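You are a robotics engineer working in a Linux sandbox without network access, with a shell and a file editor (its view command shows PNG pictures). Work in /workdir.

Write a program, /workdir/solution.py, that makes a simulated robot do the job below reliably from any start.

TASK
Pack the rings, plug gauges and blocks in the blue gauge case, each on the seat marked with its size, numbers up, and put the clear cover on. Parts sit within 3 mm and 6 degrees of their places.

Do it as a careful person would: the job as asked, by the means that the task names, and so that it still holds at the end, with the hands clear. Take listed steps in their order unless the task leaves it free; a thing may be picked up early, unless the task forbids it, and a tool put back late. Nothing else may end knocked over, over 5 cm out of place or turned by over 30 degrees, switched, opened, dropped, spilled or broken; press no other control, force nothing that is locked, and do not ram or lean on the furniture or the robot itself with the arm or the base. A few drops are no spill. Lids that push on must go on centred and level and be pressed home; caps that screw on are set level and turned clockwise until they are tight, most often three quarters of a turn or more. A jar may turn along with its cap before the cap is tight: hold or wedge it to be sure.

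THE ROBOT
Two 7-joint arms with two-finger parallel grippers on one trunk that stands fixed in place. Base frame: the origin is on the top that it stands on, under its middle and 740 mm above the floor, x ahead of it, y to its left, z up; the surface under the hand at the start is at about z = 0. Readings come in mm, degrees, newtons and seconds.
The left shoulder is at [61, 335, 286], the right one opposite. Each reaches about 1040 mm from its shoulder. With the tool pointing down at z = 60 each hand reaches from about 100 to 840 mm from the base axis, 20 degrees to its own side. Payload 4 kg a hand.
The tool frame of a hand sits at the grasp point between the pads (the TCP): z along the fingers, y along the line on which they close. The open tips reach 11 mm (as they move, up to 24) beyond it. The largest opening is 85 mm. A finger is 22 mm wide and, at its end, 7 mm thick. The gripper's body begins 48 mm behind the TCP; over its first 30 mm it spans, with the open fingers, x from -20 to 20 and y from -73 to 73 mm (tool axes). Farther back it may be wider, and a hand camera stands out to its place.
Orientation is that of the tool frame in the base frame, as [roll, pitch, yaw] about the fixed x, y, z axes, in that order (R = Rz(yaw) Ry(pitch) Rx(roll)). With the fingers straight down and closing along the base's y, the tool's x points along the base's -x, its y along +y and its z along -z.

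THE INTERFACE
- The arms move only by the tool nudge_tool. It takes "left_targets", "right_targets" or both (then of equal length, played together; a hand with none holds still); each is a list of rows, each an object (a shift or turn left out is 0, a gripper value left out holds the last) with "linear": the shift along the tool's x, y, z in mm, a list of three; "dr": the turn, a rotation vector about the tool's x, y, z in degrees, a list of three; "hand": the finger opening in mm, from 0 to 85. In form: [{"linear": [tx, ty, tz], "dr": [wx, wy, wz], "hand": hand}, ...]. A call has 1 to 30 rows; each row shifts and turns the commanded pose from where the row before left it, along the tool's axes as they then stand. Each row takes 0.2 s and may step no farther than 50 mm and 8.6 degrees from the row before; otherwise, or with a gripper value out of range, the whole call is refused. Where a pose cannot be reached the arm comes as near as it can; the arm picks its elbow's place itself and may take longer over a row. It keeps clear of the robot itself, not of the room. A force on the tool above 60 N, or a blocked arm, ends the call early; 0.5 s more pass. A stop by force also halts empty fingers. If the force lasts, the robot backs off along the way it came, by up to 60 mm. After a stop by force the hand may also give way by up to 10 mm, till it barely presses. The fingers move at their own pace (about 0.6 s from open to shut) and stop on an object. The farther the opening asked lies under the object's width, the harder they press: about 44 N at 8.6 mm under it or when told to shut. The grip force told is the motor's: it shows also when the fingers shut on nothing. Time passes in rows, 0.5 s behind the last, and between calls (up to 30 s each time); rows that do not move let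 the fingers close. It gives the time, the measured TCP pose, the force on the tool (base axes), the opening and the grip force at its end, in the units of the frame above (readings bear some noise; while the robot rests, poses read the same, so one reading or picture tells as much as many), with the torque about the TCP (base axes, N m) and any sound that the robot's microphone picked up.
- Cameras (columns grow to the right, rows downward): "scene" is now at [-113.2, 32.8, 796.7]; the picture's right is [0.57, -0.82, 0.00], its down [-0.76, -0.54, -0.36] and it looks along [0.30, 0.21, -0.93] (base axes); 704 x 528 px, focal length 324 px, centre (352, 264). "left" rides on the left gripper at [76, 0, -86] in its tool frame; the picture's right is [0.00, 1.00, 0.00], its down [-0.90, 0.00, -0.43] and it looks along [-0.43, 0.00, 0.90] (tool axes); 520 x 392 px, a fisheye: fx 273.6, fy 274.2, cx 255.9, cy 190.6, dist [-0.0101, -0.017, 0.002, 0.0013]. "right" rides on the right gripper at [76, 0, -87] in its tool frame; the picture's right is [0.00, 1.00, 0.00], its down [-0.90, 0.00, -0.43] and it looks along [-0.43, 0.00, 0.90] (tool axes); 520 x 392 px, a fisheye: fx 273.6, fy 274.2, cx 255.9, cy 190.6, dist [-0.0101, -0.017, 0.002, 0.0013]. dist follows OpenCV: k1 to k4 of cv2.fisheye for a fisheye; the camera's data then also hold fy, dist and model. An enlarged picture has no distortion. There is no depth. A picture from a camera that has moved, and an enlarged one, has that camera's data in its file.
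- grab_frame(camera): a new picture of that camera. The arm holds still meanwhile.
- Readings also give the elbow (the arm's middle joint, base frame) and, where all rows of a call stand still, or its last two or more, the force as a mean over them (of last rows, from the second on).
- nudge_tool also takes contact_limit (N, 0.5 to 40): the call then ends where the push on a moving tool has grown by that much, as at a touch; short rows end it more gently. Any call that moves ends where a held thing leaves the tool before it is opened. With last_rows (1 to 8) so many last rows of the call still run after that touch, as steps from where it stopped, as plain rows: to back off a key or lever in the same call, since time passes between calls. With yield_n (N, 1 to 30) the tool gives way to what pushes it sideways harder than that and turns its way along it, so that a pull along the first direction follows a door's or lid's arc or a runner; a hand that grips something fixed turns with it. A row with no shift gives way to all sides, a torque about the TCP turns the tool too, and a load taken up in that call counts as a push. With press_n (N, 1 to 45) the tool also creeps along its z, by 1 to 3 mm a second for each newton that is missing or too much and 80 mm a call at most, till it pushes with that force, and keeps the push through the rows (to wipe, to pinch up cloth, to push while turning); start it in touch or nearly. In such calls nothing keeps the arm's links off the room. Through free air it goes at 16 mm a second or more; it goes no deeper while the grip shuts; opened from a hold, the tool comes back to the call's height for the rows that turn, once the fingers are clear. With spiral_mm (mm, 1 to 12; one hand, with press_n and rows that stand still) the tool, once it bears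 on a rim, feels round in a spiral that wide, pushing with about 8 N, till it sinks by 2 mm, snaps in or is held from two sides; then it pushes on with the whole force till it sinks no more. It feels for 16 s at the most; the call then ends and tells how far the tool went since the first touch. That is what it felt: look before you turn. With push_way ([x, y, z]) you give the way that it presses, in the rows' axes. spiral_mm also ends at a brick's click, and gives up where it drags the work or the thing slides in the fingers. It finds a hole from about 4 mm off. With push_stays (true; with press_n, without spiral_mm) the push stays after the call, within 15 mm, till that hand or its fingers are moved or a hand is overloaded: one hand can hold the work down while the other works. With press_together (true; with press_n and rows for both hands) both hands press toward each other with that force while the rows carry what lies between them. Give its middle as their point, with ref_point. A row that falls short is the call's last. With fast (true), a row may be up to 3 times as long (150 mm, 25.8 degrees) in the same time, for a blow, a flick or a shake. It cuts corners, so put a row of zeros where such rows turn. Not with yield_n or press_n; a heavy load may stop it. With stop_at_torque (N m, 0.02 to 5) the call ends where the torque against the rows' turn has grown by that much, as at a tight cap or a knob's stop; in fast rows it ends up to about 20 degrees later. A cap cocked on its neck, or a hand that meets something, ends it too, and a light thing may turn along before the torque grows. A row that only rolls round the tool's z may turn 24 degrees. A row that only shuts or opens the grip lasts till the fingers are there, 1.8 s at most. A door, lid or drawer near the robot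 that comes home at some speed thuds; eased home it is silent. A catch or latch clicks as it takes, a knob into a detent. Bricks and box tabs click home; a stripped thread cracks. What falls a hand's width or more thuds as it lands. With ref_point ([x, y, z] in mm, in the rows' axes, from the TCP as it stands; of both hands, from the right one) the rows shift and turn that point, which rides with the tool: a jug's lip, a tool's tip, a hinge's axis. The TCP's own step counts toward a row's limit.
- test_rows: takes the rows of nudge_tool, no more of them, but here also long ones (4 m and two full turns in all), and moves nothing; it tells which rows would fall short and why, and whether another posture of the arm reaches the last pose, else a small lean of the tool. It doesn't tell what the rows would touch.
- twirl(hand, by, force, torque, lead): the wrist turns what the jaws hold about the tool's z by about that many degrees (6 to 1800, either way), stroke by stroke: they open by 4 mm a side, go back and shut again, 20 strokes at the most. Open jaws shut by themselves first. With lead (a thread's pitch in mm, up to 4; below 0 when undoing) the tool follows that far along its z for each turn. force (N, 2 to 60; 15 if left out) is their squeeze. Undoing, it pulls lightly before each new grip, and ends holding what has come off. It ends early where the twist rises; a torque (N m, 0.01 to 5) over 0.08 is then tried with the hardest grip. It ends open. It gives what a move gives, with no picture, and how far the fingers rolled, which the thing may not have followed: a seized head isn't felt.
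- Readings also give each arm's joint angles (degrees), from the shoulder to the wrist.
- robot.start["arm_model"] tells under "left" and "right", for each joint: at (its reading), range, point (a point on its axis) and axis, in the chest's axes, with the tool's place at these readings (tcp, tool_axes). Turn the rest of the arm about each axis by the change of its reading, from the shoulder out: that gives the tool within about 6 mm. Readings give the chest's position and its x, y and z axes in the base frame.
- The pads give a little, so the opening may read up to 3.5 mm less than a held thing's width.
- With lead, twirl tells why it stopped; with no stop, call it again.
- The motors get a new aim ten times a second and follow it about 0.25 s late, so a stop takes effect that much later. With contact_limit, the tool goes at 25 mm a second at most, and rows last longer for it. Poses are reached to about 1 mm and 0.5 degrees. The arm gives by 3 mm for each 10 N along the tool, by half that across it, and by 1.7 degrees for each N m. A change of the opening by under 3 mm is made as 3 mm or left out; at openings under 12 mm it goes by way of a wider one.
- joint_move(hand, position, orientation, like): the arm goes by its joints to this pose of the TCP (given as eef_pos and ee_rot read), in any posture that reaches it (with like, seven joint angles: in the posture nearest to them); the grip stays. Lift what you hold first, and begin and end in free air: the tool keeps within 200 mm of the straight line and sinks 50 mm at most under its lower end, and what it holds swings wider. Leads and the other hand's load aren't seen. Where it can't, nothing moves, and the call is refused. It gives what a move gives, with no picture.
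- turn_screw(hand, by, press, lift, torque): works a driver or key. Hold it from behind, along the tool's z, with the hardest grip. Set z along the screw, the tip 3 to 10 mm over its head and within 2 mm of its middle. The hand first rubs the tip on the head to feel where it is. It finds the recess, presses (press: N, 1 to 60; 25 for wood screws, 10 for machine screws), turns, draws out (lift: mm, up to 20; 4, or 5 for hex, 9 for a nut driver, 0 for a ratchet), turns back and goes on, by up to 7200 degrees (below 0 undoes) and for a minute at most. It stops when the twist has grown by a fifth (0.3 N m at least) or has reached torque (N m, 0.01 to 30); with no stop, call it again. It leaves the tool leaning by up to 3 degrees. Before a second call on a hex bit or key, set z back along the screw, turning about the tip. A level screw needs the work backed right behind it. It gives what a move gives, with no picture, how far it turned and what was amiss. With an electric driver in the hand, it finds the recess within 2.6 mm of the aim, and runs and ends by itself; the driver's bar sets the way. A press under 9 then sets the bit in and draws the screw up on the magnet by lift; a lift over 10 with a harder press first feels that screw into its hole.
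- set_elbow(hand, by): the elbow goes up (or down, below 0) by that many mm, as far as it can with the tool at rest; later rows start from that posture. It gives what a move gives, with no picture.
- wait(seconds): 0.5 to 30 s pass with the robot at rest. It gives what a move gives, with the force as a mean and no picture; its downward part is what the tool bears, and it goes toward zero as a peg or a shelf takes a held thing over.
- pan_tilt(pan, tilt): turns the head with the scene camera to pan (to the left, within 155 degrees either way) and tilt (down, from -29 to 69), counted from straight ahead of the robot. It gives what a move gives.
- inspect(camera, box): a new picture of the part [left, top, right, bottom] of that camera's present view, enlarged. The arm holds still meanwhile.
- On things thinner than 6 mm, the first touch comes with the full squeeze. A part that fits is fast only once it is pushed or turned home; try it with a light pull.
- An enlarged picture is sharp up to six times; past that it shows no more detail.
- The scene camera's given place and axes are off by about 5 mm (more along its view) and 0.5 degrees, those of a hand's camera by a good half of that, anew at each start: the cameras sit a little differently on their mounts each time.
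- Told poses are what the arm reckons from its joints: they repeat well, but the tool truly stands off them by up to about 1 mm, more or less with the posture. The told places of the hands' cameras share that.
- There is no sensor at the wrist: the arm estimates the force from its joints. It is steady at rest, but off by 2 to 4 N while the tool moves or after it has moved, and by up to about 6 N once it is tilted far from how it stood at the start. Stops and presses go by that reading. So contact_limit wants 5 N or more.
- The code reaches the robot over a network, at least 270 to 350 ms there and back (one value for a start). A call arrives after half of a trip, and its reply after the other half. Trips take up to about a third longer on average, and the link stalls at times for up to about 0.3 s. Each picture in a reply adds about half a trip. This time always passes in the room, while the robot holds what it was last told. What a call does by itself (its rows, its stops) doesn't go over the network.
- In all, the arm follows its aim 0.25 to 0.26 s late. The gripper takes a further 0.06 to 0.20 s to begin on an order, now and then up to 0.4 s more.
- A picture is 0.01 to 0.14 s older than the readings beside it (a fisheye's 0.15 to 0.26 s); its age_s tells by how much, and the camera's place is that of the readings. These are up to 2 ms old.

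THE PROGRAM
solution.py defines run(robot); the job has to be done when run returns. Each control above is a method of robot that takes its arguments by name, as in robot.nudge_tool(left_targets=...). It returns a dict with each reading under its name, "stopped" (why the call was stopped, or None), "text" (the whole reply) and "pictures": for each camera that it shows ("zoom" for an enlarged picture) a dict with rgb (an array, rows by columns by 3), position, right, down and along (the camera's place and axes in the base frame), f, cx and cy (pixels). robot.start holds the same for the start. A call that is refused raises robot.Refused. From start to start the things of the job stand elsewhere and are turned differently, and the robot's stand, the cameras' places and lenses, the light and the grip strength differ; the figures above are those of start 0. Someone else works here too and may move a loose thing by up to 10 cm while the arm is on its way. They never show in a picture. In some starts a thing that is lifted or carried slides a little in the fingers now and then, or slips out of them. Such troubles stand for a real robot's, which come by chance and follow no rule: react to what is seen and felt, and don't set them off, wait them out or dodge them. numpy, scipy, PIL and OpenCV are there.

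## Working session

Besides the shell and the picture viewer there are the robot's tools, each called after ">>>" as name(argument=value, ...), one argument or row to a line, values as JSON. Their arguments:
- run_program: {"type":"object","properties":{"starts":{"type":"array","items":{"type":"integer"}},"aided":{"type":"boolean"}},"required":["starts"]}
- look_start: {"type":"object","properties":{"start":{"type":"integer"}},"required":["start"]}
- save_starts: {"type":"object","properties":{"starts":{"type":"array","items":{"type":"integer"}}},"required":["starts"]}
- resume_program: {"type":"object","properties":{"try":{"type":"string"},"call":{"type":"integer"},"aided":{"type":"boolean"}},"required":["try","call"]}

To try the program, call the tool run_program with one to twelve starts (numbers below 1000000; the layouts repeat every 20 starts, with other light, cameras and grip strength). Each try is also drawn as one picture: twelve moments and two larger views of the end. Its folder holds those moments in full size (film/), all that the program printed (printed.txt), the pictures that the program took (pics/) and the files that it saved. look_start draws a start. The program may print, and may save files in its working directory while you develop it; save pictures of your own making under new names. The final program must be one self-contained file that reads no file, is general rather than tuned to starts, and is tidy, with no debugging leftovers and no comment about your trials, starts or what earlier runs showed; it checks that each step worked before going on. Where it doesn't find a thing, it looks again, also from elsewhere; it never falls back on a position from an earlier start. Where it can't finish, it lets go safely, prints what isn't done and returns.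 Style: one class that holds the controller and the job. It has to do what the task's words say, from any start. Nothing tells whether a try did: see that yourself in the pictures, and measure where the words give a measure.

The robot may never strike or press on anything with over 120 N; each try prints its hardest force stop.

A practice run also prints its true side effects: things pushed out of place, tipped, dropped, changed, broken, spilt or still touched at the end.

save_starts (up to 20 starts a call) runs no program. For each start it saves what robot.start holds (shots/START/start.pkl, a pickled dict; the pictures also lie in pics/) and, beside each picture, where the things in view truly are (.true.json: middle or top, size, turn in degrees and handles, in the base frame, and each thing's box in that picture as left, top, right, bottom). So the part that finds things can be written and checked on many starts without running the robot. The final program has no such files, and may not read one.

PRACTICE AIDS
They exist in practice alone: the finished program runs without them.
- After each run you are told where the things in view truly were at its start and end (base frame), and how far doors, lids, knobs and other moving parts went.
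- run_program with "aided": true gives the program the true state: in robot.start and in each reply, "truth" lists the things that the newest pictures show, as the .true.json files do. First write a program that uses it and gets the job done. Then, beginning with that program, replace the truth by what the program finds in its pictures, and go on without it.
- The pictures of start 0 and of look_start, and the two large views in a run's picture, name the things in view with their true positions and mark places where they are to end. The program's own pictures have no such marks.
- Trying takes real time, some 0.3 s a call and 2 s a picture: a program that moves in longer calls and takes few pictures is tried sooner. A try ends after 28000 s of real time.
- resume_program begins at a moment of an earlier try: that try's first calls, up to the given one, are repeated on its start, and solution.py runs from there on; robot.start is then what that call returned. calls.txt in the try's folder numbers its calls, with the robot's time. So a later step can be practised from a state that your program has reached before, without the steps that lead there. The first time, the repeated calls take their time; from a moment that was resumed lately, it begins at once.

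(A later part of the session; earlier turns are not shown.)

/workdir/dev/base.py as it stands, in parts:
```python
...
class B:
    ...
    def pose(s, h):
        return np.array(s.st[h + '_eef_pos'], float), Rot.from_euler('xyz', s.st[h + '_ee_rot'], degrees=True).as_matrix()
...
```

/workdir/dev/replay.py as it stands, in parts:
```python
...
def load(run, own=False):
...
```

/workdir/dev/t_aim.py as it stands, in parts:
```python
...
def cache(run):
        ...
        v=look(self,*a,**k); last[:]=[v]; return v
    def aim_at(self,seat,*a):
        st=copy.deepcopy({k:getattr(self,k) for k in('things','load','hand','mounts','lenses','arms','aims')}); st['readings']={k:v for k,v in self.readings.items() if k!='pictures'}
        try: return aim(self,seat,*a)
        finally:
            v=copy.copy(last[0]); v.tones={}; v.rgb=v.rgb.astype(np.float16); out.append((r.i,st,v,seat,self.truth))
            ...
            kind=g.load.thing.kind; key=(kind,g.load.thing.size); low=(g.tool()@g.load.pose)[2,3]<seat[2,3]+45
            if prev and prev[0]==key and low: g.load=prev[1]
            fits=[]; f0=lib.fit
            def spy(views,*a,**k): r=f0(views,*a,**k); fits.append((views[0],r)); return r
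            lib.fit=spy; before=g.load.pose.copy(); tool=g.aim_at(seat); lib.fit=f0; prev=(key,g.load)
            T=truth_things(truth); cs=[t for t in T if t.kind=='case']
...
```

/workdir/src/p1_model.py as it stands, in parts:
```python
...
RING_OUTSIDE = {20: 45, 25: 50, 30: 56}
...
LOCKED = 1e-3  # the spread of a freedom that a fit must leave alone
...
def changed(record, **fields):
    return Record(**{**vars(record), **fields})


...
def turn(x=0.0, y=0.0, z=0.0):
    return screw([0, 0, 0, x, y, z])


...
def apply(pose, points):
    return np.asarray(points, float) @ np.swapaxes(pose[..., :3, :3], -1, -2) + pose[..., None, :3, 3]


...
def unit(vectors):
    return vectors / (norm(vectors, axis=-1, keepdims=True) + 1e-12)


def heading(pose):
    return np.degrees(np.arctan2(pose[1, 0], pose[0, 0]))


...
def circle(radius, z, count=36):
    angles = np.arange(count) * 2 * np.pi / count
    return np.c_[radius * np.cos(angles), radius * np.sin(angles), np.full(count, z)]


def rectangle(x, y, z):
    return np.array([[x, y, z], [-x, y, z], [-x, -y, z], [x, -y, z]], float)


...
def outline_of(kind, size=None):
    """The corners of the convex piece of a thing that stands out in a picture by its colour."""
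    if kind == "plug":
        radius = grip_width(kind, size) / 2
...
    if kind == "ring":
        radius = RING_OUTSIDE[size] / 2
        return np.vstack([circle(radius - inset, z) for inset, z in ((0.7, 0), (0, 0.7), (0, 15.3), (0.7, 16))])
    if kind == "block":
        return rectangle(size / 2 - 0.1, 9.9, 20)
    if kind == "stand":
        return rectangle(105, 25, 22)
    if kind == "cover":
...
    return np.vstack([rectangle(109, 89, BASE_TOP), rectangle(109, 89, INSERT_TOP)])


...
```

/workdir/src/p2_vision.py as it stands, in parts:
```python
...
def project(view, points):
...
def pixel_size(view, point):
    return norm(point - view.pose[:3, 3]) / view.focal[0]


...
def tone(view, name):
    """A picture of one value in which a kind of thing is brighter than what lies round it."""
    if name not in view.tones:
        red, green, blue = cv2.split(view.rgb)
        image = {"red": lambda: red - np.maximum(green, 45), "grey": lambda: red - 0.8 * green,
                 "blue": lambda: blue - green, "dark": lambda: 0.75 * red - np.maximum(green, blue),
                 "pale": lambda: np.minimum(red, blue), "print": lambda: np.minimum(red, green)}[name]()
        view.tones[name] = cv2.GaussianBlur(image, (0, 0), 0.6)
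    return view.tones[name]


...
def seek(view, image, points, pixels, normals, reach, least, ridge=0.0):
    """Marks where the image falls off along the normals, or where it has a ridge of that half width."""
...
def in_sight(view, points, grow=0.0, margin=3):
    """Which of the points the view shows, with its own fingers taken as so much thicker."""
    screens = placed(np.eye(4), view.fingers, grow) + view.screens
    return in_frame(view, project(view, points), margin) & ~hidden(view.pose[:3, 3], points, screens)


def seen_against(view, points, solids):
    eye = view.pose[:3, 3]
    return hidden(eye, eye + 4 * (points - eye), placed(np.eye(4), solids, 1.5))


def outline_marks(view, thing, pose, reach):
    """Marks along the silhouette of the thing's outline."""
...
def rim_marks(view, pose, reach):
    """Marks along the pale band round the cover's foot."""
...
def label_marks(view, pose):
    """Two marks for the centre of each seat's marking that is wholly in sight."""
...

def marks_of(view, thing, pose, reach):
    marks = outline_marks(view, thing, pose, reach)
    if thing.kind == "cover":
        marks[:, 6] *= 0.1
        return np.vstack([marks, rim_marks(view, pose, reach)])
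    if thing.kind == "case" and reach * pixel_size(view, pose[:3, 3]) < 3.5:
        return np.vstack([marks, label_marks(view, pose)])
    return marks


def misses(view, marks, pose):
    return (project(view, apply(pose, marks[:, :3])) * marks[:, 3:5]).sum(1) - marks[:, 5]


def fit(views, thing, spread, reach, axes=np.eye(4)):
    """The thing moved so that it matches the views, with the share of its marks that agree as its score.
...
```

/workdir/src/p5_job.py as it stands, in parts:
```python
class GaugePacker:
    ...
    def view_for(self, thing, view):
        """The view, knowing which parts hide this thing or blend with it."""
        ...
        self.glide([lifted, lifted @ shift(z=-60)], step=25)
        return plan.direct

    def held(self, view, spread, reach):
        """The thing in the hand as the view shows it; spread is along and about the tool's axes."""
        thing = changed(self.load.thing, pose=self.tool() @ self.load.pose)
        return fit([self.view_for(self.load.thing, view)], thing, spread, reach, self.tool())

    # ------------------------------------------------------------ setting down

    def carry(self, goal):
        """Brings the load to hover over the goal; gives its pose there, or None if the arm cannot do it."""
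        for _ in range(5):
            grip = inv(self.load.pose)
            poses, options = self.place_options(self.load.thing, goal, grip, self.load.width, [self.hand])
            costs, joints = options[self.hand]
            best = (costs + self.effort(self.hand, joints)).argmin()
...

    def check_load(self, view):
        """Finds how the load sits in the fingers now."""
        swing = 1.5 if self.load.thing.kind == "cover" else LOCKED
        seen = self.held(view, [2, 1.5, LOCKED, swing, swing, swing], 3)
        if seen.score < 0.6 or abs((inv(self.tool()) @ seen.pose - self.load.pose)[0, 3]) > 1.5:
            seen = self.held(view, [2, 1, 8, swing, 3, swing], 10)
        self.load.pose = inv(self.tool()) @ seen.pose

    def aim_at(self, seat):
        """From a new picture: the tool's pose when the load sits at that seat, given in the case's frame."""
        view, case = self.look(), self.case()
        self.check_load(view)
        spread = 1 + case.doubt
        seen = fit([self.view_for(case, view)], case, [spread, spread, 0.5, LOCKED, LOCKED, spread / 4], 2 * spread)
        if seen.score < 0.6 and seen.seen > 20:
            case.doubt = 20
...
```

```bash
cd /workdir; python3 - <<'E'
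p='src/p5_job.py'; s=open(p).read()
def sub(a,b,new):
    global s
    i=s.index(a); j=s.index(b,i); s=s[:i]+new+s[j:]
sub('    def held(','    # ------------------------------------------------------------ setting down','')
sub('    def check_load(','    def aim_at(','''    def check_load(self, view):
        """Finds how the load sits in the fingers now: they give sideways, and it may have slid or swung."""
        tool, view = self.tool(), self.view_for(self.load.thing, view)
        thing, axes = changed(self.load.thing, pose=tool @ self.load.pose), turn(z=heading(tool))
        swing = 1.0 if thing.kind == "cover" else LOCKED
        seen = fit([view], thing, [SX, 1.5, SZ, swing, swing, swing], 3, axes)
        for spread in ([SX, 1.5, 8, swing, swing, swing], [2, 1.5, 4, swing, 6, swing]):
            if seen.score < 0.7:
                other = fit([view], thing, spread, 12, axes)
                seen = other if other.score > max(0.6, seen.score + 0.15) else seen
        if seen.score > 0.4:
            self.load.pose = inv(tool) @ seen.pose
        return seen

''')
s+='\nimport os\nSX,SZ=float(os.environ.get("SX",0.1)),float(os.environ.get("SZ",1))\n'
open(p,'w').write(s)
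p='src/p2_vision.py'; s=open(p).read()
sub('def marks_of(','def misses(','''def face_marks(view, thing, pose, reach):
    """Marks round a ring's face; seen from near, its wall mirrors what it stands on or hangs over."""
    points, outward = (circle(RING_OUTSIDE[thing.size] / 2 - inset, 15.6, 72) for inset in (0.3, 0.2))
    shown = in_sight(view, apply(pose, points), -1) & ~seen_against(view, apply(pose, points), view.fingers + view.lookalikes)
    pixels = project(view, apply(pose, points[shown]))
    normals = unit(project(view, apply(pose, outward[shown])) - pixels)
    return seek(view, tone(view, "dull"), points[shown], pixels, normals, reach, 3)


def marks_of(view, thing, pose, reach):
    if thing.kind == "ring" and pixel_size(view, pose[:3, 3]) < 0.56:
        return face_marks(view, thing, pose, reach)
    marks = outline_marks(view, thing, pose, reach)
    if thing.kind == "cover":
        marks[:, 6] *= 0.1
        return np.vstack([marks, rim_marks(view, pose, reach)])
    if thing.kind == "case" and reach * pixel_size(view, pose[:3, 3]) < 3.5:
        return np.vstack([marks, label_marks(view, pose)])
    return marks


''')
s=s.replace('''"dark": lambda: 0.75 * red - np.maximum(green, blue),''','''"dark": lambda: 0.75 * red - np.maximum(green, blue),
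                 "dull": lambda: 0.92 * red - np.maximum(green, blue),''')
open(p,'w').write(s)
p='src/p1_model.py'; s=open(p).read()
s=s.replace("return rectangle(size / 2 - 0.1, 9.9, 20)","return np.vstack([rectangle(size / 2 - 0.8, 9.2, 20), rectangle(size / 2, 10, 19.2)])")
open(p,'w').write(s)
E
cd dev; sed -i 's/g.load.pose.copy(); tool=/g.load.pose.copy(); tool=/; s/if prev and prev\[0\]==key and low: g.load=prev\[1\]/if prev and prev[0]==key and low: g.load=prev[1]/' t_aim.py; R=014_start7,014_start10,014_start11,014_start16,014_start17,014_start18; for v in "0.02 1" "0.1 1" "0.1 0.15" "2 0.001"; do set -- $v; echo "SX $1 SZ $2"; SX=$1 SZ=$2 python3 t_aim.py $R | head -4; done; python3 t_aim.py $R ring | grep -E "low|top" | cut -c4-130 | head -40
```

```text
SX 0.02 SZ 1
block 11 mean [0.32 0.05 0.18] sd [0.91 0.48 1.05] max 2.5 score [0.82 0.87 0.93] lean max 0.5
plug 24 mean [ 0.08 -0.13  0.34] sd [0.81 0.52 0.68] max 1.5 score [0.54 0.67 0.77] lean max 0.4
ring 19 mean [-0.29 -0.1  -0.1 ] sd [1.25 0.54 0.93] max 3.7 score [0.46 0.57 0.67] lean max 14.0
cover 5 mean [ 0.71 -0.27 -1.1 ] sd [0.41 0.23 0.53] max 1.5 score [0.76 0.78 0.84] lean max 0.9
SX 0.1 SZ 1
block 11 mean [0.33 0.05 0.19] sd [0.9  0.48 1.03] max 2.5 score [0.82 0.87 0.94] lean max 0.5
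plug 24 mean [ 0.08 -0.12  0.34] sd [0.79 0.51 0.67] max 1.5 score [0.57 0.67 0.77] lean max 0.4
ring 19 mean [-0.3  -0.1  -0.11] sd [1.26 0.54 0.93] max 3.7 score [0.47 0.59 0.68] lean max 14.0
cover 5 mean [ 0.7  -0.27 -1.1 ] sd [0.4  0.23 0.53] max 1.4 score [0.76 0.78 0.84] lean max 0.9
SX 0.1 SZ 0.15
block 11 mean [0.34 0.02 0.21] sd [0.9  0.47 1.1 ] max 2.5 score [0.69 0.73 0.88] lean max 0.5
plug 24 mean [ 0.13 -0.12  0.5 ] sd [0.77 0.52 0.63] max 1.6 score [0.38 0.58 0.74] lean max 1.2
ring 19 mean [-1.02 -0.12 -0.04] sd [2.05 0.5  1.22] max 5.3 score [0.4  0.52 0.63] lean max 18.7
cover 5 mean [ 0.67 -0.28 -0.44] sd [0.39 0.24 0.9 ] max 1.4 score [0.76 0.79 0.84] lean max 1.0
SX 2 SZ 0.001
block 11 mean [0.44 0.07 0.33] sd [0.67 0.51 0.64] max 1.7 score [0.72 0.81 0.93] lean max 0.4
plug 24 mean [ 0.16 -0.1   0.46] sd [0.87 0.52 0.75] max 2.7 score [0.67 0.71 0.76] lean max 0.4
ring 19 mean [-0.25 -0.05 -0.15] sd [1.18 0.52 1.15] max 3.5 score [0.43 0.57 0.72] lean max 14.0
cover 5 mean [ 0.66 -0.29 -0.29] sd [0.14 0.21 0.93] max 0.9 score [0.8  0.84 0.9 ] lean max 0.4
_start7 190 ('ring', 25) top tilt15 err [ 0.1 -0.6  0.5] part [0.1 0.  0.5] s0.78n47 s1.00n53 d [ 0.2 -0.1  0.7] lean 0.1
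_start7 193 ('ring', 25) low tilt15 err [-0.4 -0.6 -0.1] part [-0.6 -0.1  0. ] s0.68n47 s0.69n47 s0.93n46 s1.00n43 d [0.2 0.2 0
_start7 214 ('ring', 30) top tilt0 err [-0.9 -0.9  0.2] part [-0.2  0.1  0.3] s0.81n48 s1.00n50 d [ 0.   0.  -0.1] lean 0.2
_start7 217 ('ring', 30) low tilt0 err [-0.3 -0.7  0.4] part [0.3 0.6 0.6] s0.76n47 s1.00n34 d [ 0.   0.7 -0.1] lean 0.1
_start7 238 ('ring', 20) top tilt0 err [-3.8  0.7 -0.3] part [-3.5  0.7 -1.1] s0.69n43 s0.69n43 s0.85n43 s1.00n58 d [ 2.4  0.3 
_start7 241 ('ring', 20) low tilt0 err [-3.6  0.8 -0.3] part [-3.5  1.  -1. ] s0.78n44 s1.00n44 d [0.  0.5 0.1] lean 13.7
_start10 185 ('ring', 30) top tilt15 err [-0.3  0.1  0.5] part [-1.8 -0.7  0.9] s0.65n50 s0.64n50 s0.64n50 s1.00n57 d [ 0.1 -0.
_start10 188 ('ring', 30) low tilt15 err [0.4 0.1 0.1] part [-1.2 -0.8  0.1] s0.66n50 s0.62n49 s0.71n50 s1.00n36 d [-0.1  0.4 -
_start10 209 ('ring', 25) top tilt0 err [0.1 0.3 0.9] part [ 0.4 -1.8  0.8] s0.65n47 s0.64n47 s0.78n48 s1.00n54 d [ 0.  -1.7 -0
_start10 212 ('ring', 25) low tilt0 err [-0.7 -0.3  0.9] part [-0.4 -2.2  1. ] s0.66n47 s0.69n48 s0.85n47 s0.99n46 d [-0.   0.4
_start10 233 ('ring', 20) top tilt15 err [1.4 0.6 1.1] part [ 1.8 -1.7  1.1] s0.56n48 s0.56n48 s0.68n48 s1.00n47 d [ 0.1 -2.   
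_start10 236 ('ring', 20) low tilt15 err [0.1 0.2 1.2] part [ 0.5 -1.6  1.4] s0.53n46 s0.53n46 s0.71n46 s1.00n36 d [ 0.8  0.9 -
_start11 203 ('ring', 20) top tilt15 err [0.6 0.9 0.7] part [ 0.8 -0.6  0.3] s0.62n47 s0.61n47 s0.76n46 s1.00n67 d [ 0.1 -1.2  
_start11 206 ('ring', 20) low tilt15 err [0.5 1.1 0.8] part [ 0.4 -0.6  0.5] s0.65n47 s0.65n47 s0.70n47 s1.00n43 d [-0.1  0.2 -
_start11 227 ('ring', 30) top tilt15 err [-0.1 -0.1 -0.1] part [0.9 0.  0.2] s0.73n47 s1.00n51 d [ 0.1 -0.6  0.3] lean 0.1
_start11 230 ('ring', 30) low tilt15 err [-0.7  0.1  0. ] part [0.4 0.1 0. ] s0.78n47 s1.00n26 d [-0.2  0.4 -0.7] lean 0.1
_start11 251 ('ring', 25) top tilt15 err [ 1.6 -0.4  2.1] part [ 0.9 -0.8  1.8] s0.62n34 s0.63n33 s0.64n49 s0.98n52 d [ 0.2 -0.
_start11 254 ('ring', 25) low tilt15 err [ 1.5 -0.9  1.5] part [ 0.7 -1.4  1.3] s0.47n26 s0.42n27 s0.51n24 s0.99n39 d [-0.  -0.
_start16 199 ('ring', 25) top tilt15 err [1.1 0.4 0.8] part [-0.8 -0.1  0.6] s0.40n47 s0.15n48 s0.45n46 s1.00n72 d [0. 0. 0.] l
_start16 202 ('ring', 25) low tilt15 err [ 0.7 -0.4  0. ] part [-1.1 -1.  -0.2] s0.68n47 s0.68n47 s0.71n47 s1.00n64 d [-0.1 -0.
_start16 223 ('ring', 30) top tilt15 err [-0.  -0.1  0.2] part [-2.2  1.1  0.1] s0.52n45 s0.52n45 s0.76n47 s1.00n33 d [0.2 0.5 
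_start16 226 ('ring', 30) low tilt15 err [ 0.8  0.2 -0.2] part [-1.   1.4 -0.5] s0.60n51 s0.60n51 s0.92n50 s0.99n27 d [ 0.5  0.
_start16 232 ('ring', 30) low tilt22 err [ 0.4  0.1 -2.4] part [-1.5  1.2 -2.4] s0.73n49 s0.84n21 d [ 1.   0.1 -2.5] lean 6.0
_start16 270 ('ring', 20) top tilt0 err [-4.7 -0.6 -1.5] part [-5.7  1.2 -1.6] s0.57n48 s0.56n48 s0.84n46 s1.00n61 d [ 2.5  0.5
_start16 273 ('ring', 20) low tilt0 err [-3.1 -0.7 -1.3] part [-4.4  1.  -1.2] s0.77n46 s1.00n34 d [ 0.  -0.   0.4] lean 14.0
_start17 198 ('ring', 30) top tilt15 err [-1.3 -0.7 -0.1] part [-0.7  0.   0.3] s0.71n48 s1.00n55 d [ 0. -0.  0.] lean 0.2
_start17 201 ('ring', 30) low tilt15 err [-0.7 -0.3 -0.4] part [-0.4  0.1  0.4] s0.69n48 s0.69n48 s0.76n48 s1.00n34 d [0.1 0.2 
_start17 222 ('ring', 20) top tilt0 err [-0.9 -0.4 -0.1] part [-1.  -0.7 -0.2] s0.92n48 s1.00n54 d [ 0.  -0.9 -0.2] lean 0.1
_start17 225 ('ring', 20) low tilt0 err [-0.8 -0.1 -0.1] part [-1.2  0.2 -0.4] s0.96n47 s1.00n36 d [ 0.   0.3 -0.2] lean 0.1
_start17 246 ('ring', 25) top tilt1 err [ 0.  -0.2  0.6] part [-0.1  0.   0.4] s0.79n42 s1.00n54 d [-0.   0.4  0.5] lean 0.3
_start17 249 ('ring', 25) low tilt1 err [-0.7  0.7 -0.4] part [-0.5  0.9 -0.2] s0.78n43 s1.00n42 d [-0.  -0.2 -0.3] lean 0.4
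_start18 231 ('ring', 25) top tilt15 err [-0.3  0.4 -0.5] part [-1.  -0.3 -0.4] s0.38n46 s0.38n46 s0.48n47 s1.00n75 d [0. 0. 0.
_start18 234 ('ring', 25) low tilt15 err [ 0.8 -0.6  0.2] part [ 0.  -1.   0.5] s0.64n46 s0.64n46 s0.68n46 s1.00n72 d [ 0.1 -0.
_start18 273 ('ring', 20) top tilt0 err [-0.5 -0.2  0.2] part [-0.7 -1.5  0.1] s0.67n48 s0.67n48 s0.79n47 s1.00n60 d [ 0.  -1.8
_start18 276 ('ring', 20) low tilt0 err [-0.8 -0.6 -0.4] part [-1.1 -1.3 -0.6] s0.61n49 s0.62n49 s0.66n47 s1.00n35 d [0.  0.6 0
_start18 297 ('ring', 30) top tilt15 err [-0.5  0.5 -1.6] part [-1.1 -1.  -1.7] s0.57n44 s0.56n44 s0.66n47 s1.00n37 d [ 0.4 -1.
_start18 300 ('ring', 30) low tilt15 err [ 0.8  0.1 -1.8] part [ 0.1 -1.3 -2. ] s0.62n49 s0.62n49 s0.81n49 s0.99n28 d [-0.1 -0.
```

View /workdir/pics/a.png

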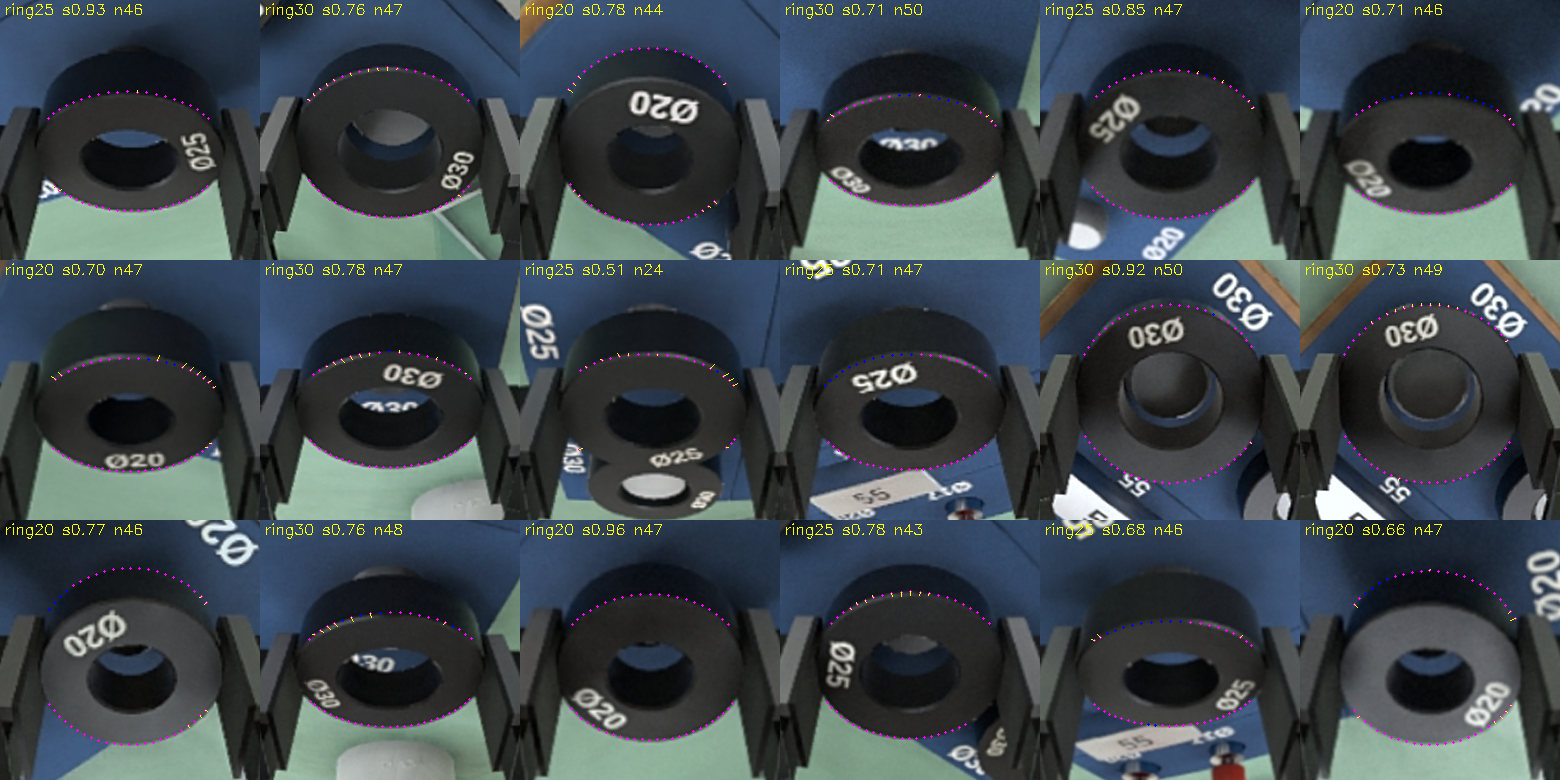

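```bash
cd /workdir && ls -la . src dev runs | head -120 && wc -l src/*.py && cat src/p1_model.py
```

```text
.:
total 120
drwxr-xr-x  9 agent agent  4096 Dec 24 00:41 .
drwxr-xr-x 22 root  root   4096 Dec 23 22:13 ..
drwxr-xr-x  2 agent agent  4096 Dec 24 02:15 __pycache__
drwxr-xr-x  2 agent agent  4096 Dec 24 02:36 dev
drwxr-xr-x  2 agent agent  4096 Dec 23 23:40 pics
drwxr-xr-x 27 agent agent  4096 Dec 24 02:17 runs
drwxr-xr-x 22 agent agent  4096 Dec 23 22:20 shots
-rw-r--r--  1 agent agent 83437 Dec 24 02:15 solution.py
drwxr-xr-x  2 agent agent  4096 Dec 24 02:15 src
drwxr-xr-x  3 agent agent  4096 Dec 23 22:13 start0

dev:
total 38028
drwxr-xr-x 2 agent agent     4096 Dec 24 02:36 .
drwxr-xr-x 9 agent agent     4096 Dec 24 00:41 ..
-rw-r--r-- 1 agent agent     2555 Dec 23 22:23 base.py
-rwxr-xr-x 1 agent agent      195 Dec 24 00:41 build.sh
-rw-r--r-- 1 agent agent  9966326 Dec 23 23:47 cal.pkl
-rw-r--r-- 1 agent agent      678 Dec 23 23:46 calib0.py
-rw-r--r-- 1 agent agent     2210 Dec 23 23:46 calib1.py
-rw-r--r-- 1 agent agent     2103 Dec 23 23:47 calib2.py
-rw-r--r-- 1 agent agent      945 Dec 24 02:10 calls.py
-rw-r--r-- 1 agent agent     1316 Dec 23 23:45 cam.py
-rw-r--r-- 1 agent agent 28852952 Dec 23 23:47 casemed.npy
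-rw-r--r-- 1 agent agent     1505 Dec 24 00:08 col.py
-rw-r--r-- 1 agent agent      928 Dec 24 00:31 collect.py
-rw-r--r-- 1 agent agent      670 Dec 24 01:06 fits.py
-rw-r--r-- 1 agent agent     2693 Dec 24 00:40 lib.py
-rw-r--r-- 1 agent agent      642 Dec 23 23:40 mont.py
-rw-r--r-- 1 agent agent     3324 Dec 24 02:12 replay.py
-rw-r--r-- 1 agent agent     1026 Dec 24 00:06 side.py
-rw-r--r-- 1 agent agent      707 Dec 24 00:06 side2.py
-rw-r--r-- 1 agent agent     1644 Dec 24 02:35 slides.py
-rw-r--r-- 1 agent agent     3169 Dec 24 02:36 t_aim.py
-rw-r--r-- 1 agent agent     1066 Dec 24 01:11 t_big.py
-rw-r--r-- 1 agent agent     1451 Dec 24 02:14 t_held.py
-rw-r--r-- 1 agent agent     1212 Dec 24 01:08 t_hold.py
-rw-r--r-- 1 agent agent      781 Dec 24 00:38 t_ik.py
-rw-r--r-- 1 agent agent     1137 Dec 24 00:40 t_plan.py
-rw-r--r-- 1 agent agent     1016 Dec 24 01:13 t_scene.py
-rw-r--r-- 1 agent agent     2124 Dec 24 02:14 t_sight.py
-rw-r--r-- 1 agent agent     6402 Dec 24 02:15 tail.py

runs:
total 108
drwxr-xr-x 27 agent agent 4096 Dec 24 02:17 .
drwxr-xr-x  9 agent agent 4096 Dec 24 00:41 ..
drwxr-xr-x  3 agent agent 4096 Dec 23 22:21 002_start1
drwxr-xr-x  4 agent agent 4096 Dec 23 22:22 003_start0
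drwxr-xr-x  4 agent agent 4096 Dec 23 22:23 004_start0
drwxr-xr-x  4 agent agent 4096 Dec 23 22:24 005_start0
drwxr-xr-x  4 agent agent 4096 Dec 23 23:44 006_start0
drwxr-xr-x  4 agent agent 4096 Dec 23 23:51 007_start0
drwxr-xr-x  4 agent agent 4096 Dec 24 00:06 008_start0
drwxr-xr-x  4 agent agent 4096 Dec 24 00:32 009_start1
drwxr-xr-x  4 agent agent 4096 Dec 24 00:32 009_start12
drwxr-xr-x  4 agent agent 4096 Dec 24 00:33 009_start14
drwxr-xr-x  4 agent agent 4096 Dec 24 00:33 009_start3
drwxr-xr-x  4 agent agent 4096 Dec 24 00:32 009_start4
drwxr-xr-x  4 agent agent 4096 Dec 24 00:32 009_start8
drwxr-xr-x  4 agent agent 4096 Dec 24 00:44 010_start2
drwxr-xr-x  4 agent agent 4096 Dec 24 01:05 011_start2
drwxr-xr-x  4 agent agent 4096 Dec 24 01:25 012_start2
drwxr-xr-x  4 agent agent 4096 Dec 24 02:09 013_start2
drwxr-xr-x  4 agent agent 4096 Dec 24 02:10 013_start5
drwxr-xr-x  4 agent agent 4096 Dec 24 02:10 013_start7
drwxr-xr-x  4 agent agent 4096 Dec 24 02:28 014_start10
drwxr-xr-x  4 agent agent 4096 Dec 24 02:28 014_start11
drwxr-xr-x  4 agent agent 4096 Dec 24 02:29 014_start16
drwxr-xr-x  4 agent agent 4096 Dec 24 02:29 014_start17
drwxr-xr-x  4 agent agent 4096 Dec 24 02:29 014_start18
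drwxr-xr-x  4 agent agent 4096 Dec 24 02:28 014_start7

src:
total 92
drwxr-xr-x 2 agent agent  4096 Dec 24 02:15 .
drwxr-xr-x 9 agent agent  4096 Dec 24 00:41 ..
-rw-r--r-- 1 agent agent 15471 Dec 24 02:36 p1_model.py
-rw-r--r-- 1 agent agent 13726 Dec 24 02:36 p2_vision.py
-rw-r--r-- 1 agent agent  8530 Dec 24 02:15 p3_find.py
-rw-r--r-- 1 agent agent  3765 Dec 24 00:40 p4_plan.py
-rw-r--r-- 1 agent agent 36499 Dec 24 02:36 p5_job.py
  351 src/p1_model.py
  262 src/p2_vision.py
  155 src/p3_find.py
   65 src/p4_plan.py
  696 src/p5_job.py
 1529 total
"""Pack a gauge set into its case and put the clear cover on.

The head camera gives a rough map of the table. Every grasp and insertion is then aimed with the
hand's own camera, by fitting the outlines of the known shapes to its pictures. A planner picks
the arm, the grip and the lean of the hand, so that the hand clears the robot and all other things.
Lengths are in mm, angles in degrees, poses are 4 x 4 matrices in the base frame.
"""
from functools import lru_cache
from types import SimpleNamespace as Record

import cv2
import numpy as np
from numpy.linalg import inv, norm
from scipy.ndimage import gaussian_filter1d, map_coordinates
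from scipy.optimize import least_squares
from scipy.spatial.transform import Rotation

HANDS = ("left", "right")
SIDE = {"left": 1, "right": -1}
WORK_AREA = (-190, 740, 760)  # least x, greatest x, greatest |y|

# The gauge set. A thing's frame lies in the middle of its foot, with z toward its number.
PARTS = ("block", "plug", "ring")
FAMILIES = (("case",), ("stand", "block"), ("ring", "cover"), ("plug",))  # kinds that share a colour
HEIGHT = {"plug": 62, "ring": 16, "block": 20, "stand": 22, "cover": 102}
RING_OUTSIDE = {20: 45, 25: 50, 30: 56}
BASE_TOP, INSERT_TOP, POST_TOP, LABEL_TOP = 16, 36, 48, 36.4
SEATS = {  # in the case's frame: where the part's foot comes to rest
    ("block", 40): (-55, 15, 29), ("block", 55): (45, 15, 29),
    ("plug", 12): (-78, 68, 20), ("plug", 14): (-26, 68, 20),
    ("plug", 17): (26, 68, 20), ("plug", 20): (78, 68, 20),
    ("ring", 20): (-74.1, -45, 36), ("ring", 25): (-5.3, -45, 36), ("ring", 30): (68.6, -45, 36),
}
LABELS = {  # in the case's frame: the centre of each seat's white marking, and its half length
    ("block", 40): (-54.9, -1.9, 7), ("block", 55): (44.6, -1.8, 7),
    ("plug", 12): (-79.0, 48.5, 12), ("plug", 14): (-26.8, 48.4, 12),
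    ("plug", 17): (24.3, 48.6, 12), ("plug", 20): (77.3, 48.5, 12),
    ("ring", 20): (-74.6, -80.5, 13), ("ring", 25): (-5.8, -80.6, 13), ("ring", 30): (68.3, -80.6, 13),
}
TABLE_COLOUR = np.float32([143, 175, 154])  # the table's green where grey things look grey
GRIP_LINE = {  # the height that the pads' middle line passes, and the least height of the fingertips
    "plug": (46, 31), "ring": (16, 1.8), "block": (20, 8.8), "cover": (102, 79)}
ENGAGEMENT = {"plug": 16, "ring": 12, "block": 7, "cover": 20}  # how far a thing sinks into its seat
STAND_OFF, CLOSE_BY = 150, 45  # the hand looks at a thing from these distances before it grips
HOVER = 80  # and from this height above a seat
PATCH_AREA = {"plug": (70, 1400), "ring": (500, 5000), "block": (250, 3000), "cover": (450, 4500),
              "stand": (3000, 22000), "case": (9000, 90000)}  # square mm, as a camera sees them
LEAST_SCORE = {"plug": 0.72, "ring": 0.78, "block": 0.78, "cover": 0.55, "stand": 0.82, "case": 0.75}
LEAST_MARKS = {"plug": 58, "ring": 66, "block": 70, "cover": 105, "stand": 55, "case": 62}
LOCKED = 1e-3  # the spread of a freedom that a fit must leave alone


# ---------------------------------------------------------------- poses and solids

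def changed(record, **fields):
    return Record(**{**vars(record), **fields})


def among(record, records):
    return any(record is other for other in records)


def shift(x=0.0, y=0.0, z=0.0):
    pose = np.eye(4)
    pose[:3, 3] = x, y, z
    return pose


def screw(values):
    """The pose given by a shift and a rotation vector."""
    pose = shift(*values[:3])
    pose[:3, :3] = cv2.Rodrigues(np.radians(np.asarray(values[3:], float)))[0]
    return pose


def turn(x=0.0, y=0.0, z=0.0):
    return screw([0, 0, 0, x, y, z])


def rotation_vector(pose):
    return Rotation.from_matrix(pose[..., :3, :3]).as_rotvec(degrees=True)


def apart(a, b):
    """The distance and the angle between two poses."""
    return norm(a[:3, 3] - b[:3, 3]), norm(rotation_vector(inv(a) @ b))


def steps_along(start, poses, distance, angle):
    """The way from start through the poses, in steps no longer than that distance and angle."""
    steps = []
    for goal in poses:
        way, spin = goal[:3, 3] - start[:3, 3], rotation_vector(inv(start) @ goal)
        count = int(max(norm(way) / distance, norm(spin) / angle)) + 1
        steps += [shift(*way * k / count) @ start @ turn(*spin * k / count) for k in range(1, count + 1)]
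        start = goal
    return steps


def rows_of(start, poses, opening=None):
    moves = [inv(a) @ b for a, b in zip([start] + poses, poses)]
    grip = {} if opening is None else {"hand": float(opening)}
    return [{"linear": move[:3, 3].tolist(), "dr": rotation_vector(move).tolist(), **grip} for move in moves]


def apply(pose, points):
    return np.asarray(points, float) @ np.swapaxes(pose[..., :3, :3], -1, -2) + pose[..., None, :3, 3]


def point_of(pose, x=0.0, y=0.0, z=0.0):
    return (pose @ [x, y, z, 1])[:3]


def unit(vectors):
    return vectors / (norm(vectors, axis=-1, keepdims=True) + 1e-12)


def heading(pose):
    return np.degrees(np.arctan2(pose[1, 0], pose[0, 0]))


def lean(pose):
    """The angle between a pose's z and straight up."""
    return np.degrees(np.arccos(np.clip(pose[..., 2, 2], -1, 1)))


def pointing_down(yaw, tilt):
    """A tool that points down, tilted about the line on which its fingers close."""
    return turn(z=yaw) @ turn(y=180 + tilt)


def box(x0, x1, y0, y1, z0, z1):
    low, high = np.array([x0, y0, z0], float), np.array([x1, y1, z1], float)
    return Record(pose=shift(*(low + high) / 2), half=abs(high - low) / 2, round=False)


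def cylinder(radius, z0, z1, x=0, y=0):
    return Record(pose=shift(x, y, (z0 + z1) / 2), half=np.array([radius, radius, abs(z1 - z0) / 2]), round=True)


def rod(a, b, radius):
    a, b = np.asarray(a, float), np.asarray(b, float)
    pose = shift(*(a + b) / 2)
    pose[:3, :3] = Rotation.align_vectors([b - a], [[0, 0, 1]])[0].as_matrix()
    return Record(pose=pose, half=np.array([radius, radius, norm(b - a) / 2]), round=True)


def placed(pose, solids, grow=0.0):
    return [Record(pose=pose @ s.pose, half=s.half + grow, round=s.round) for s in solids]


def circle(radius, z, count=36):
    angles = np.arange(count) * 2 * np.pi / count
    return np.c_[radius * np.cos(angles), radius * np.sin(angles), np.full(count, z)]


def rectangle(x, y, z):
    return np.array([[x, y, z], [-x, y, z], [-x, -y, z], [x, -y, z]], float)


def surface(solids):
    """Points spread over the solids' surfaces, closer together on the slim ones."""
    points = []
    for s in solids:
        spacing = np.clip(1.3 * s.half.min(), 8, 18)
        steps = [np.linspace(-h, h, int(np.ceil(2 * h / spacing)) + 1) for h in s.half]
        if s.round:
            local = np.vstack([circle(s.half[0], z, int(2 * np.pi * s.half[0] / spacing) + 3) for z in steps[2]])
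        else:
            local = np.stack(np.meshgrid(*steps), -1).reshape(-1, 3)
            local = local[(abs(local) >= s.half - 1e-6).any(1)]
        points.append(apply(s.pose, local))
    return np.vstack(points)


def clearance(points, solids, most=60.0):
    """The distance of each point from the nearest solid: below 0 inside it, and no more than most."""
    flat = points.reshape(-1, 3)
    gaps = np.full(len(flat), most)
    low, high = flat.min(0), flat.max(0)
    for s in solids:
        centre, span = s.pose[:3, 3], abs(s.pose[:3, :3]) @ s.half + most
        if (centre - span > high).any() or (centre + span < low).any():
            continue
        near = np.flatnonzero((abs(flat - centre) < span).all(1))
        local = abs((flat[near] - centre) @ s.pose[:3, :3])
        if s.round:
            local[:, 0], local[:, 1] = np.hypot(local[:, 0], local[:, 1]), -1e6
        local -= s.half
        gaps[near] = np.minimum(gaps[near], norm(np.maximum(local, 0), axis=1) + np.minimum(local.max(1), 0))
    return gaps.reshape(points.shape[:-1])


def hidden(eye, points, solids):
    """Which of the points have one of the solids between them and the eye."""
    result = np.zeros(len(points), bool)
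    for s in solids:
        start = (eye - s.pose[:3, 3]) @ s.pose[:3, :3]
        way = (points - eye) @ s.pose[:3, :3] + 1e-9
        a, b = (-s.half - start) / way, (s.half - start) / way
        enter, leave = np.minimum(a, b).max(1), np.maximum(a, b).min(1)
        if s.round:
            square = (way[:, :2] ** 2).sum(1)
            middle = -(way[:, :2] @ start[:2]) / square
            spread = middle ** 2 - (start[:2] @ start[:2] - s.half[0] ** 2) / square
            root = np.sqrt(np.maximum(spread, 0))
            enter, leave = np.maximum(enter, middle - root), np.minimum(leave, middle + root)
        result |= np.maximum(enter, 0) < np.minimum(leave, 1)
    return result


# ---------------------------------------------------------------- the shapes of the things

def in_work_area(points):
    return (points[:, 0] > WORK_AREA[0]) & (points[:, 0] < WORK_AREA[1]) & (abs(points[:, 1]) < WORK_AREA[2])


def grip_width(kind, size):
    return {"plug": max(17, size or 0), "ring": RING_OUTSIDE.get(size), "block": 20, "cover": 18}[kind]


@lru_cache(maxsize=None)
def solids_of(kind, size=None):
    if kind == "plug":
        return [cylinder((size or 17) / 2, 0, 26), cylinder(grip_width(kind, size) / 2, 26, 62)]
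    if kind == "ring":
        return [cylinder(RING_OUTSIDE[size] / 2, 0, 16)]
    if kind == "block":
        return [box(-size / 2, size / 2, -10, 10, 0, 20)]
    if kind == "stand":
        return [box(-105, 105, -25, 25, 0, 22)]
    if kind == "cover":
        return [box(-114.5, 114.5, -94.5, 94.5, 0, 76), box(-35, 35, -9, 9, 76, 102)]
    posts = [cylinder(size / 2, 0, POST_TOP, x, y) for (part, size), (x, y, _) in SEATS.items() if part == "ring"]
    return [box(-118, 118, -98, 98, 0, BASE_TOP), box(-109, 109, -89, 89, 0, INSERT_TOP)] + posts


@lru_cache(maxsize=None)
def outline_of(kind, size=None):
    """The corners of the convex piece of a thing that stands out in a picture by its colour."""
    if kind == "plug":
        radius = grip_width(kind, size) / 2
        return np.vstack([circle(radius - inset, z) for inset, z in ((0, 28.4), (0, 61.5), (0.5, 62))])
    if kind == "ring":
        radius = RING_OUTSIDE[size] / 2
        return np.vstack([circle(radius - inset, z) for inset, z in ((0.7, 0), (0, 0.7), (0, 15.3), (0.7, 16))])
    if kind == "block":
        return np.vstack([rectangle(size / 2 - 0.8, 9.2, 20), rectangle(size / 2, 10, 19.2)])
    if kind == "stand":
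        return rectangle(105, 25, 22)
    if kind == "cover":
        return np.vstack([rectangle(32, 6, 102)] + [rectangle(x, y, z) for x, y in ((32, 9), (35, 6)) for z in (77, 99)])
    return np.vstack([rectangle(109, 89, BASE_TOP), rectangle(109, 89, INSERT_TOP)])


def middle_of(thing):
    return apply(thing.pose, outline_of(thing.kind, thing.size)).mean(0)


def fingertip(opening):
    """How far the fingertips reach beyond the TCP."""
    return 56 * np.sqrt(1 - (opening / 112 - 0.108) ** 2) - 31.7


def finger_solids(opening):
    tip, y = fingertip(opening), opening / 2
    solids = [box(-20, 20, -44, 44, -100, -48)]
    for s in (1, -1):
        solids += [box(-11, 11, s * y, s * (y + 7), tip - 38, tip),
                   box(-11, 11, s * (y + 7), s * (y + 14), tip - 38, tip - 6),
                   box(-15, 15, s * y, s * (y + 31), tip - 58, tip - 38),
                   box(-19, 19, s * 0.4 * y, s * (58 + 0.35 * y), -92, tip - 58)]
    return solids


@lru_cache(maxsize=None)
def finger_points(opening):
    return surface(finger_solids(opening))


WRIST = [cylinder(39, -190, -95), box(66, 101, -17, 17, -116, -82), box(35, 75, -8, 8, -126, -102),
         box(-54, -20, -18, 18, -121, -82), box(20, 82, -48, 48, -185, -138)]
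TRUNK = [cylinder(51, 0, 48), cylinder(38, 48, 84), box(-118, 79, -28, 28, 82, 104),
         rod((0, 0, 100), (-185, 0, 860), 24), cylinder(48, 0, 340, 60, 330), cylinder(48, 0, 340, 60, -330)]
WRIST_POINTS = surface(WRIST)
TABLE = box(-400, 1200, -1200, 1200, -100, 0)


# ---------------------------------------------------------------- the arms' kinematics

def arm_of(start, hand):
    model, chest = start["arm_model"][hand], np.array(start["chest position"])
    tool = shift(*chest + model["tcp"])
    tool[:3, :3] = Rotation.from_matrix(np.transpose(model["tool_axes"])).as_matrix()
    return Record(at=np.array(model["at"]), range=np.array(model["range"]), points=chest + model["point"],
                  axes=unit(np.array(model["axis"])), tool=tool)


def forward(arm, joints):
    """For rows of joint angles: the tool's poses, and the joints' points and axes."""
    angles = np.radians(joints - arm.at)
    chain = np.tile(np.eye(4), (len(joints), 1, 1))
    points, axes = np.empty((len(joints), 7, 3)), np.empty((len(joints), 7, 3))
    for j, (point, axis) in enumerate(zip(arm.points, arm.axes)):
        points[:, j], axes[:, j] = chain[:, :3, :3] @ point + chain[:, :3, 3], chain[:, :3, :3] @ axis
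        cross = np.cross(np.eye(3), axis)
        step = np.tile(np.eye(4), (len(joints), 1, 1))
        sine, cosine = np.sin(angles[:, j, None, None]), np.cos(angles[:, j, None, None])
        step[:, :3, :3] += sine * cross + (1 - cosine) * (cross @ cross)
        step[:, :3, 3] = point - step[:, :3, :3] @ point
        chain = chain @ step
    return chain @ arm.tool, points, axes


def inverse(arm, tools, joints, rounds):
    """Joint angles near the given ones that reach the tool poses, and whether they do."""
    for _ in range(rounds):
        now, points, axes = forward(arm, joints)
        twist = np.radians(rotation_vector(tools[:, :3, :3] @ now[:, :3, :3].transpose(0, 2, 1)))
        error = np.c_[(tools[:, :3, 3] - now[:, :3, 3]) / 300, twist]
        rates = np.concatenate([np.cross(axes, now[:, None, :3, 3] - points) / 300, axes], 2)
        step = rates @ np.linalg.solve(rates.transpose(0, 2, 1) @ rates + 2e-3 * np.eye(6), error[..., None])
        step = np.degrees(step[..., 0])
        joints = joints + step / np.maximum(1, abs(step).max(1, keepdims=True) / 25)
    return joints, norm(error, axis=1) < 0.01


def posture(arm, tools, swivel):
    """Elbow-up joint angles for the tool poses, with the elbow swung aside by about swivel."""
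    wrist = apply(tools, [[0, 0, -310]])[:, 0] - arm.points[0]
    joints = np.tile([0.0, 25, swivel, 95, 0, 60, 0], (len(tools), 1))
    joints[:, 0] = arm.axes[0, 2] * np.degrees(np.arctan2(wrist[:, 1], wrist[:, 0])) + swivel
    now, _, axes = forward(arm, joints)
    joints[:, 6] = (rotation_vector(tools[:, :3, :3] @ now[:, :3, :3].transpose(0, 2, 1)) * axes[:, 6]).sum(1)
    joints, reached = inverse(arm, tools, joints, 12)
    return (joints + 180) % 360 - 180, reached


def strain(arm, joints):
    """A cost for joints near their ends, a stretched elbow or a straight wrist; infinite past them."""
    room = np.minimum(joints - arm.range[:, 0], arm.range[:, 1] - joints)
    room[:, 3] = np.minimum(3 * (arm.range[3, 1] - joints[:, 3]), joints[:, 3] - 12)
    room[:, 5] = np.minimum(2 * room[:, 5], joints[:, 5])
    return np.where(room.min(1) < 7, np.inf, (np.maximum(0, 1 - room / 35) ** 2).sum(1) * 3)


def links(arm, joints):
    """Rods that stand for an arm from its shoulder to its hand."""
    (tool,), (points,), (axes,) = forward(arm, np.array([joints], float))
    return [rod(points[1] - 75 * axes[1], points[1] + 75 * axes[1], 52), rod(points[1], points[3], 75),
            rod(points[3], points[5], 55), rod(points[5], point_of(tool, z=-50), 45)]
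```

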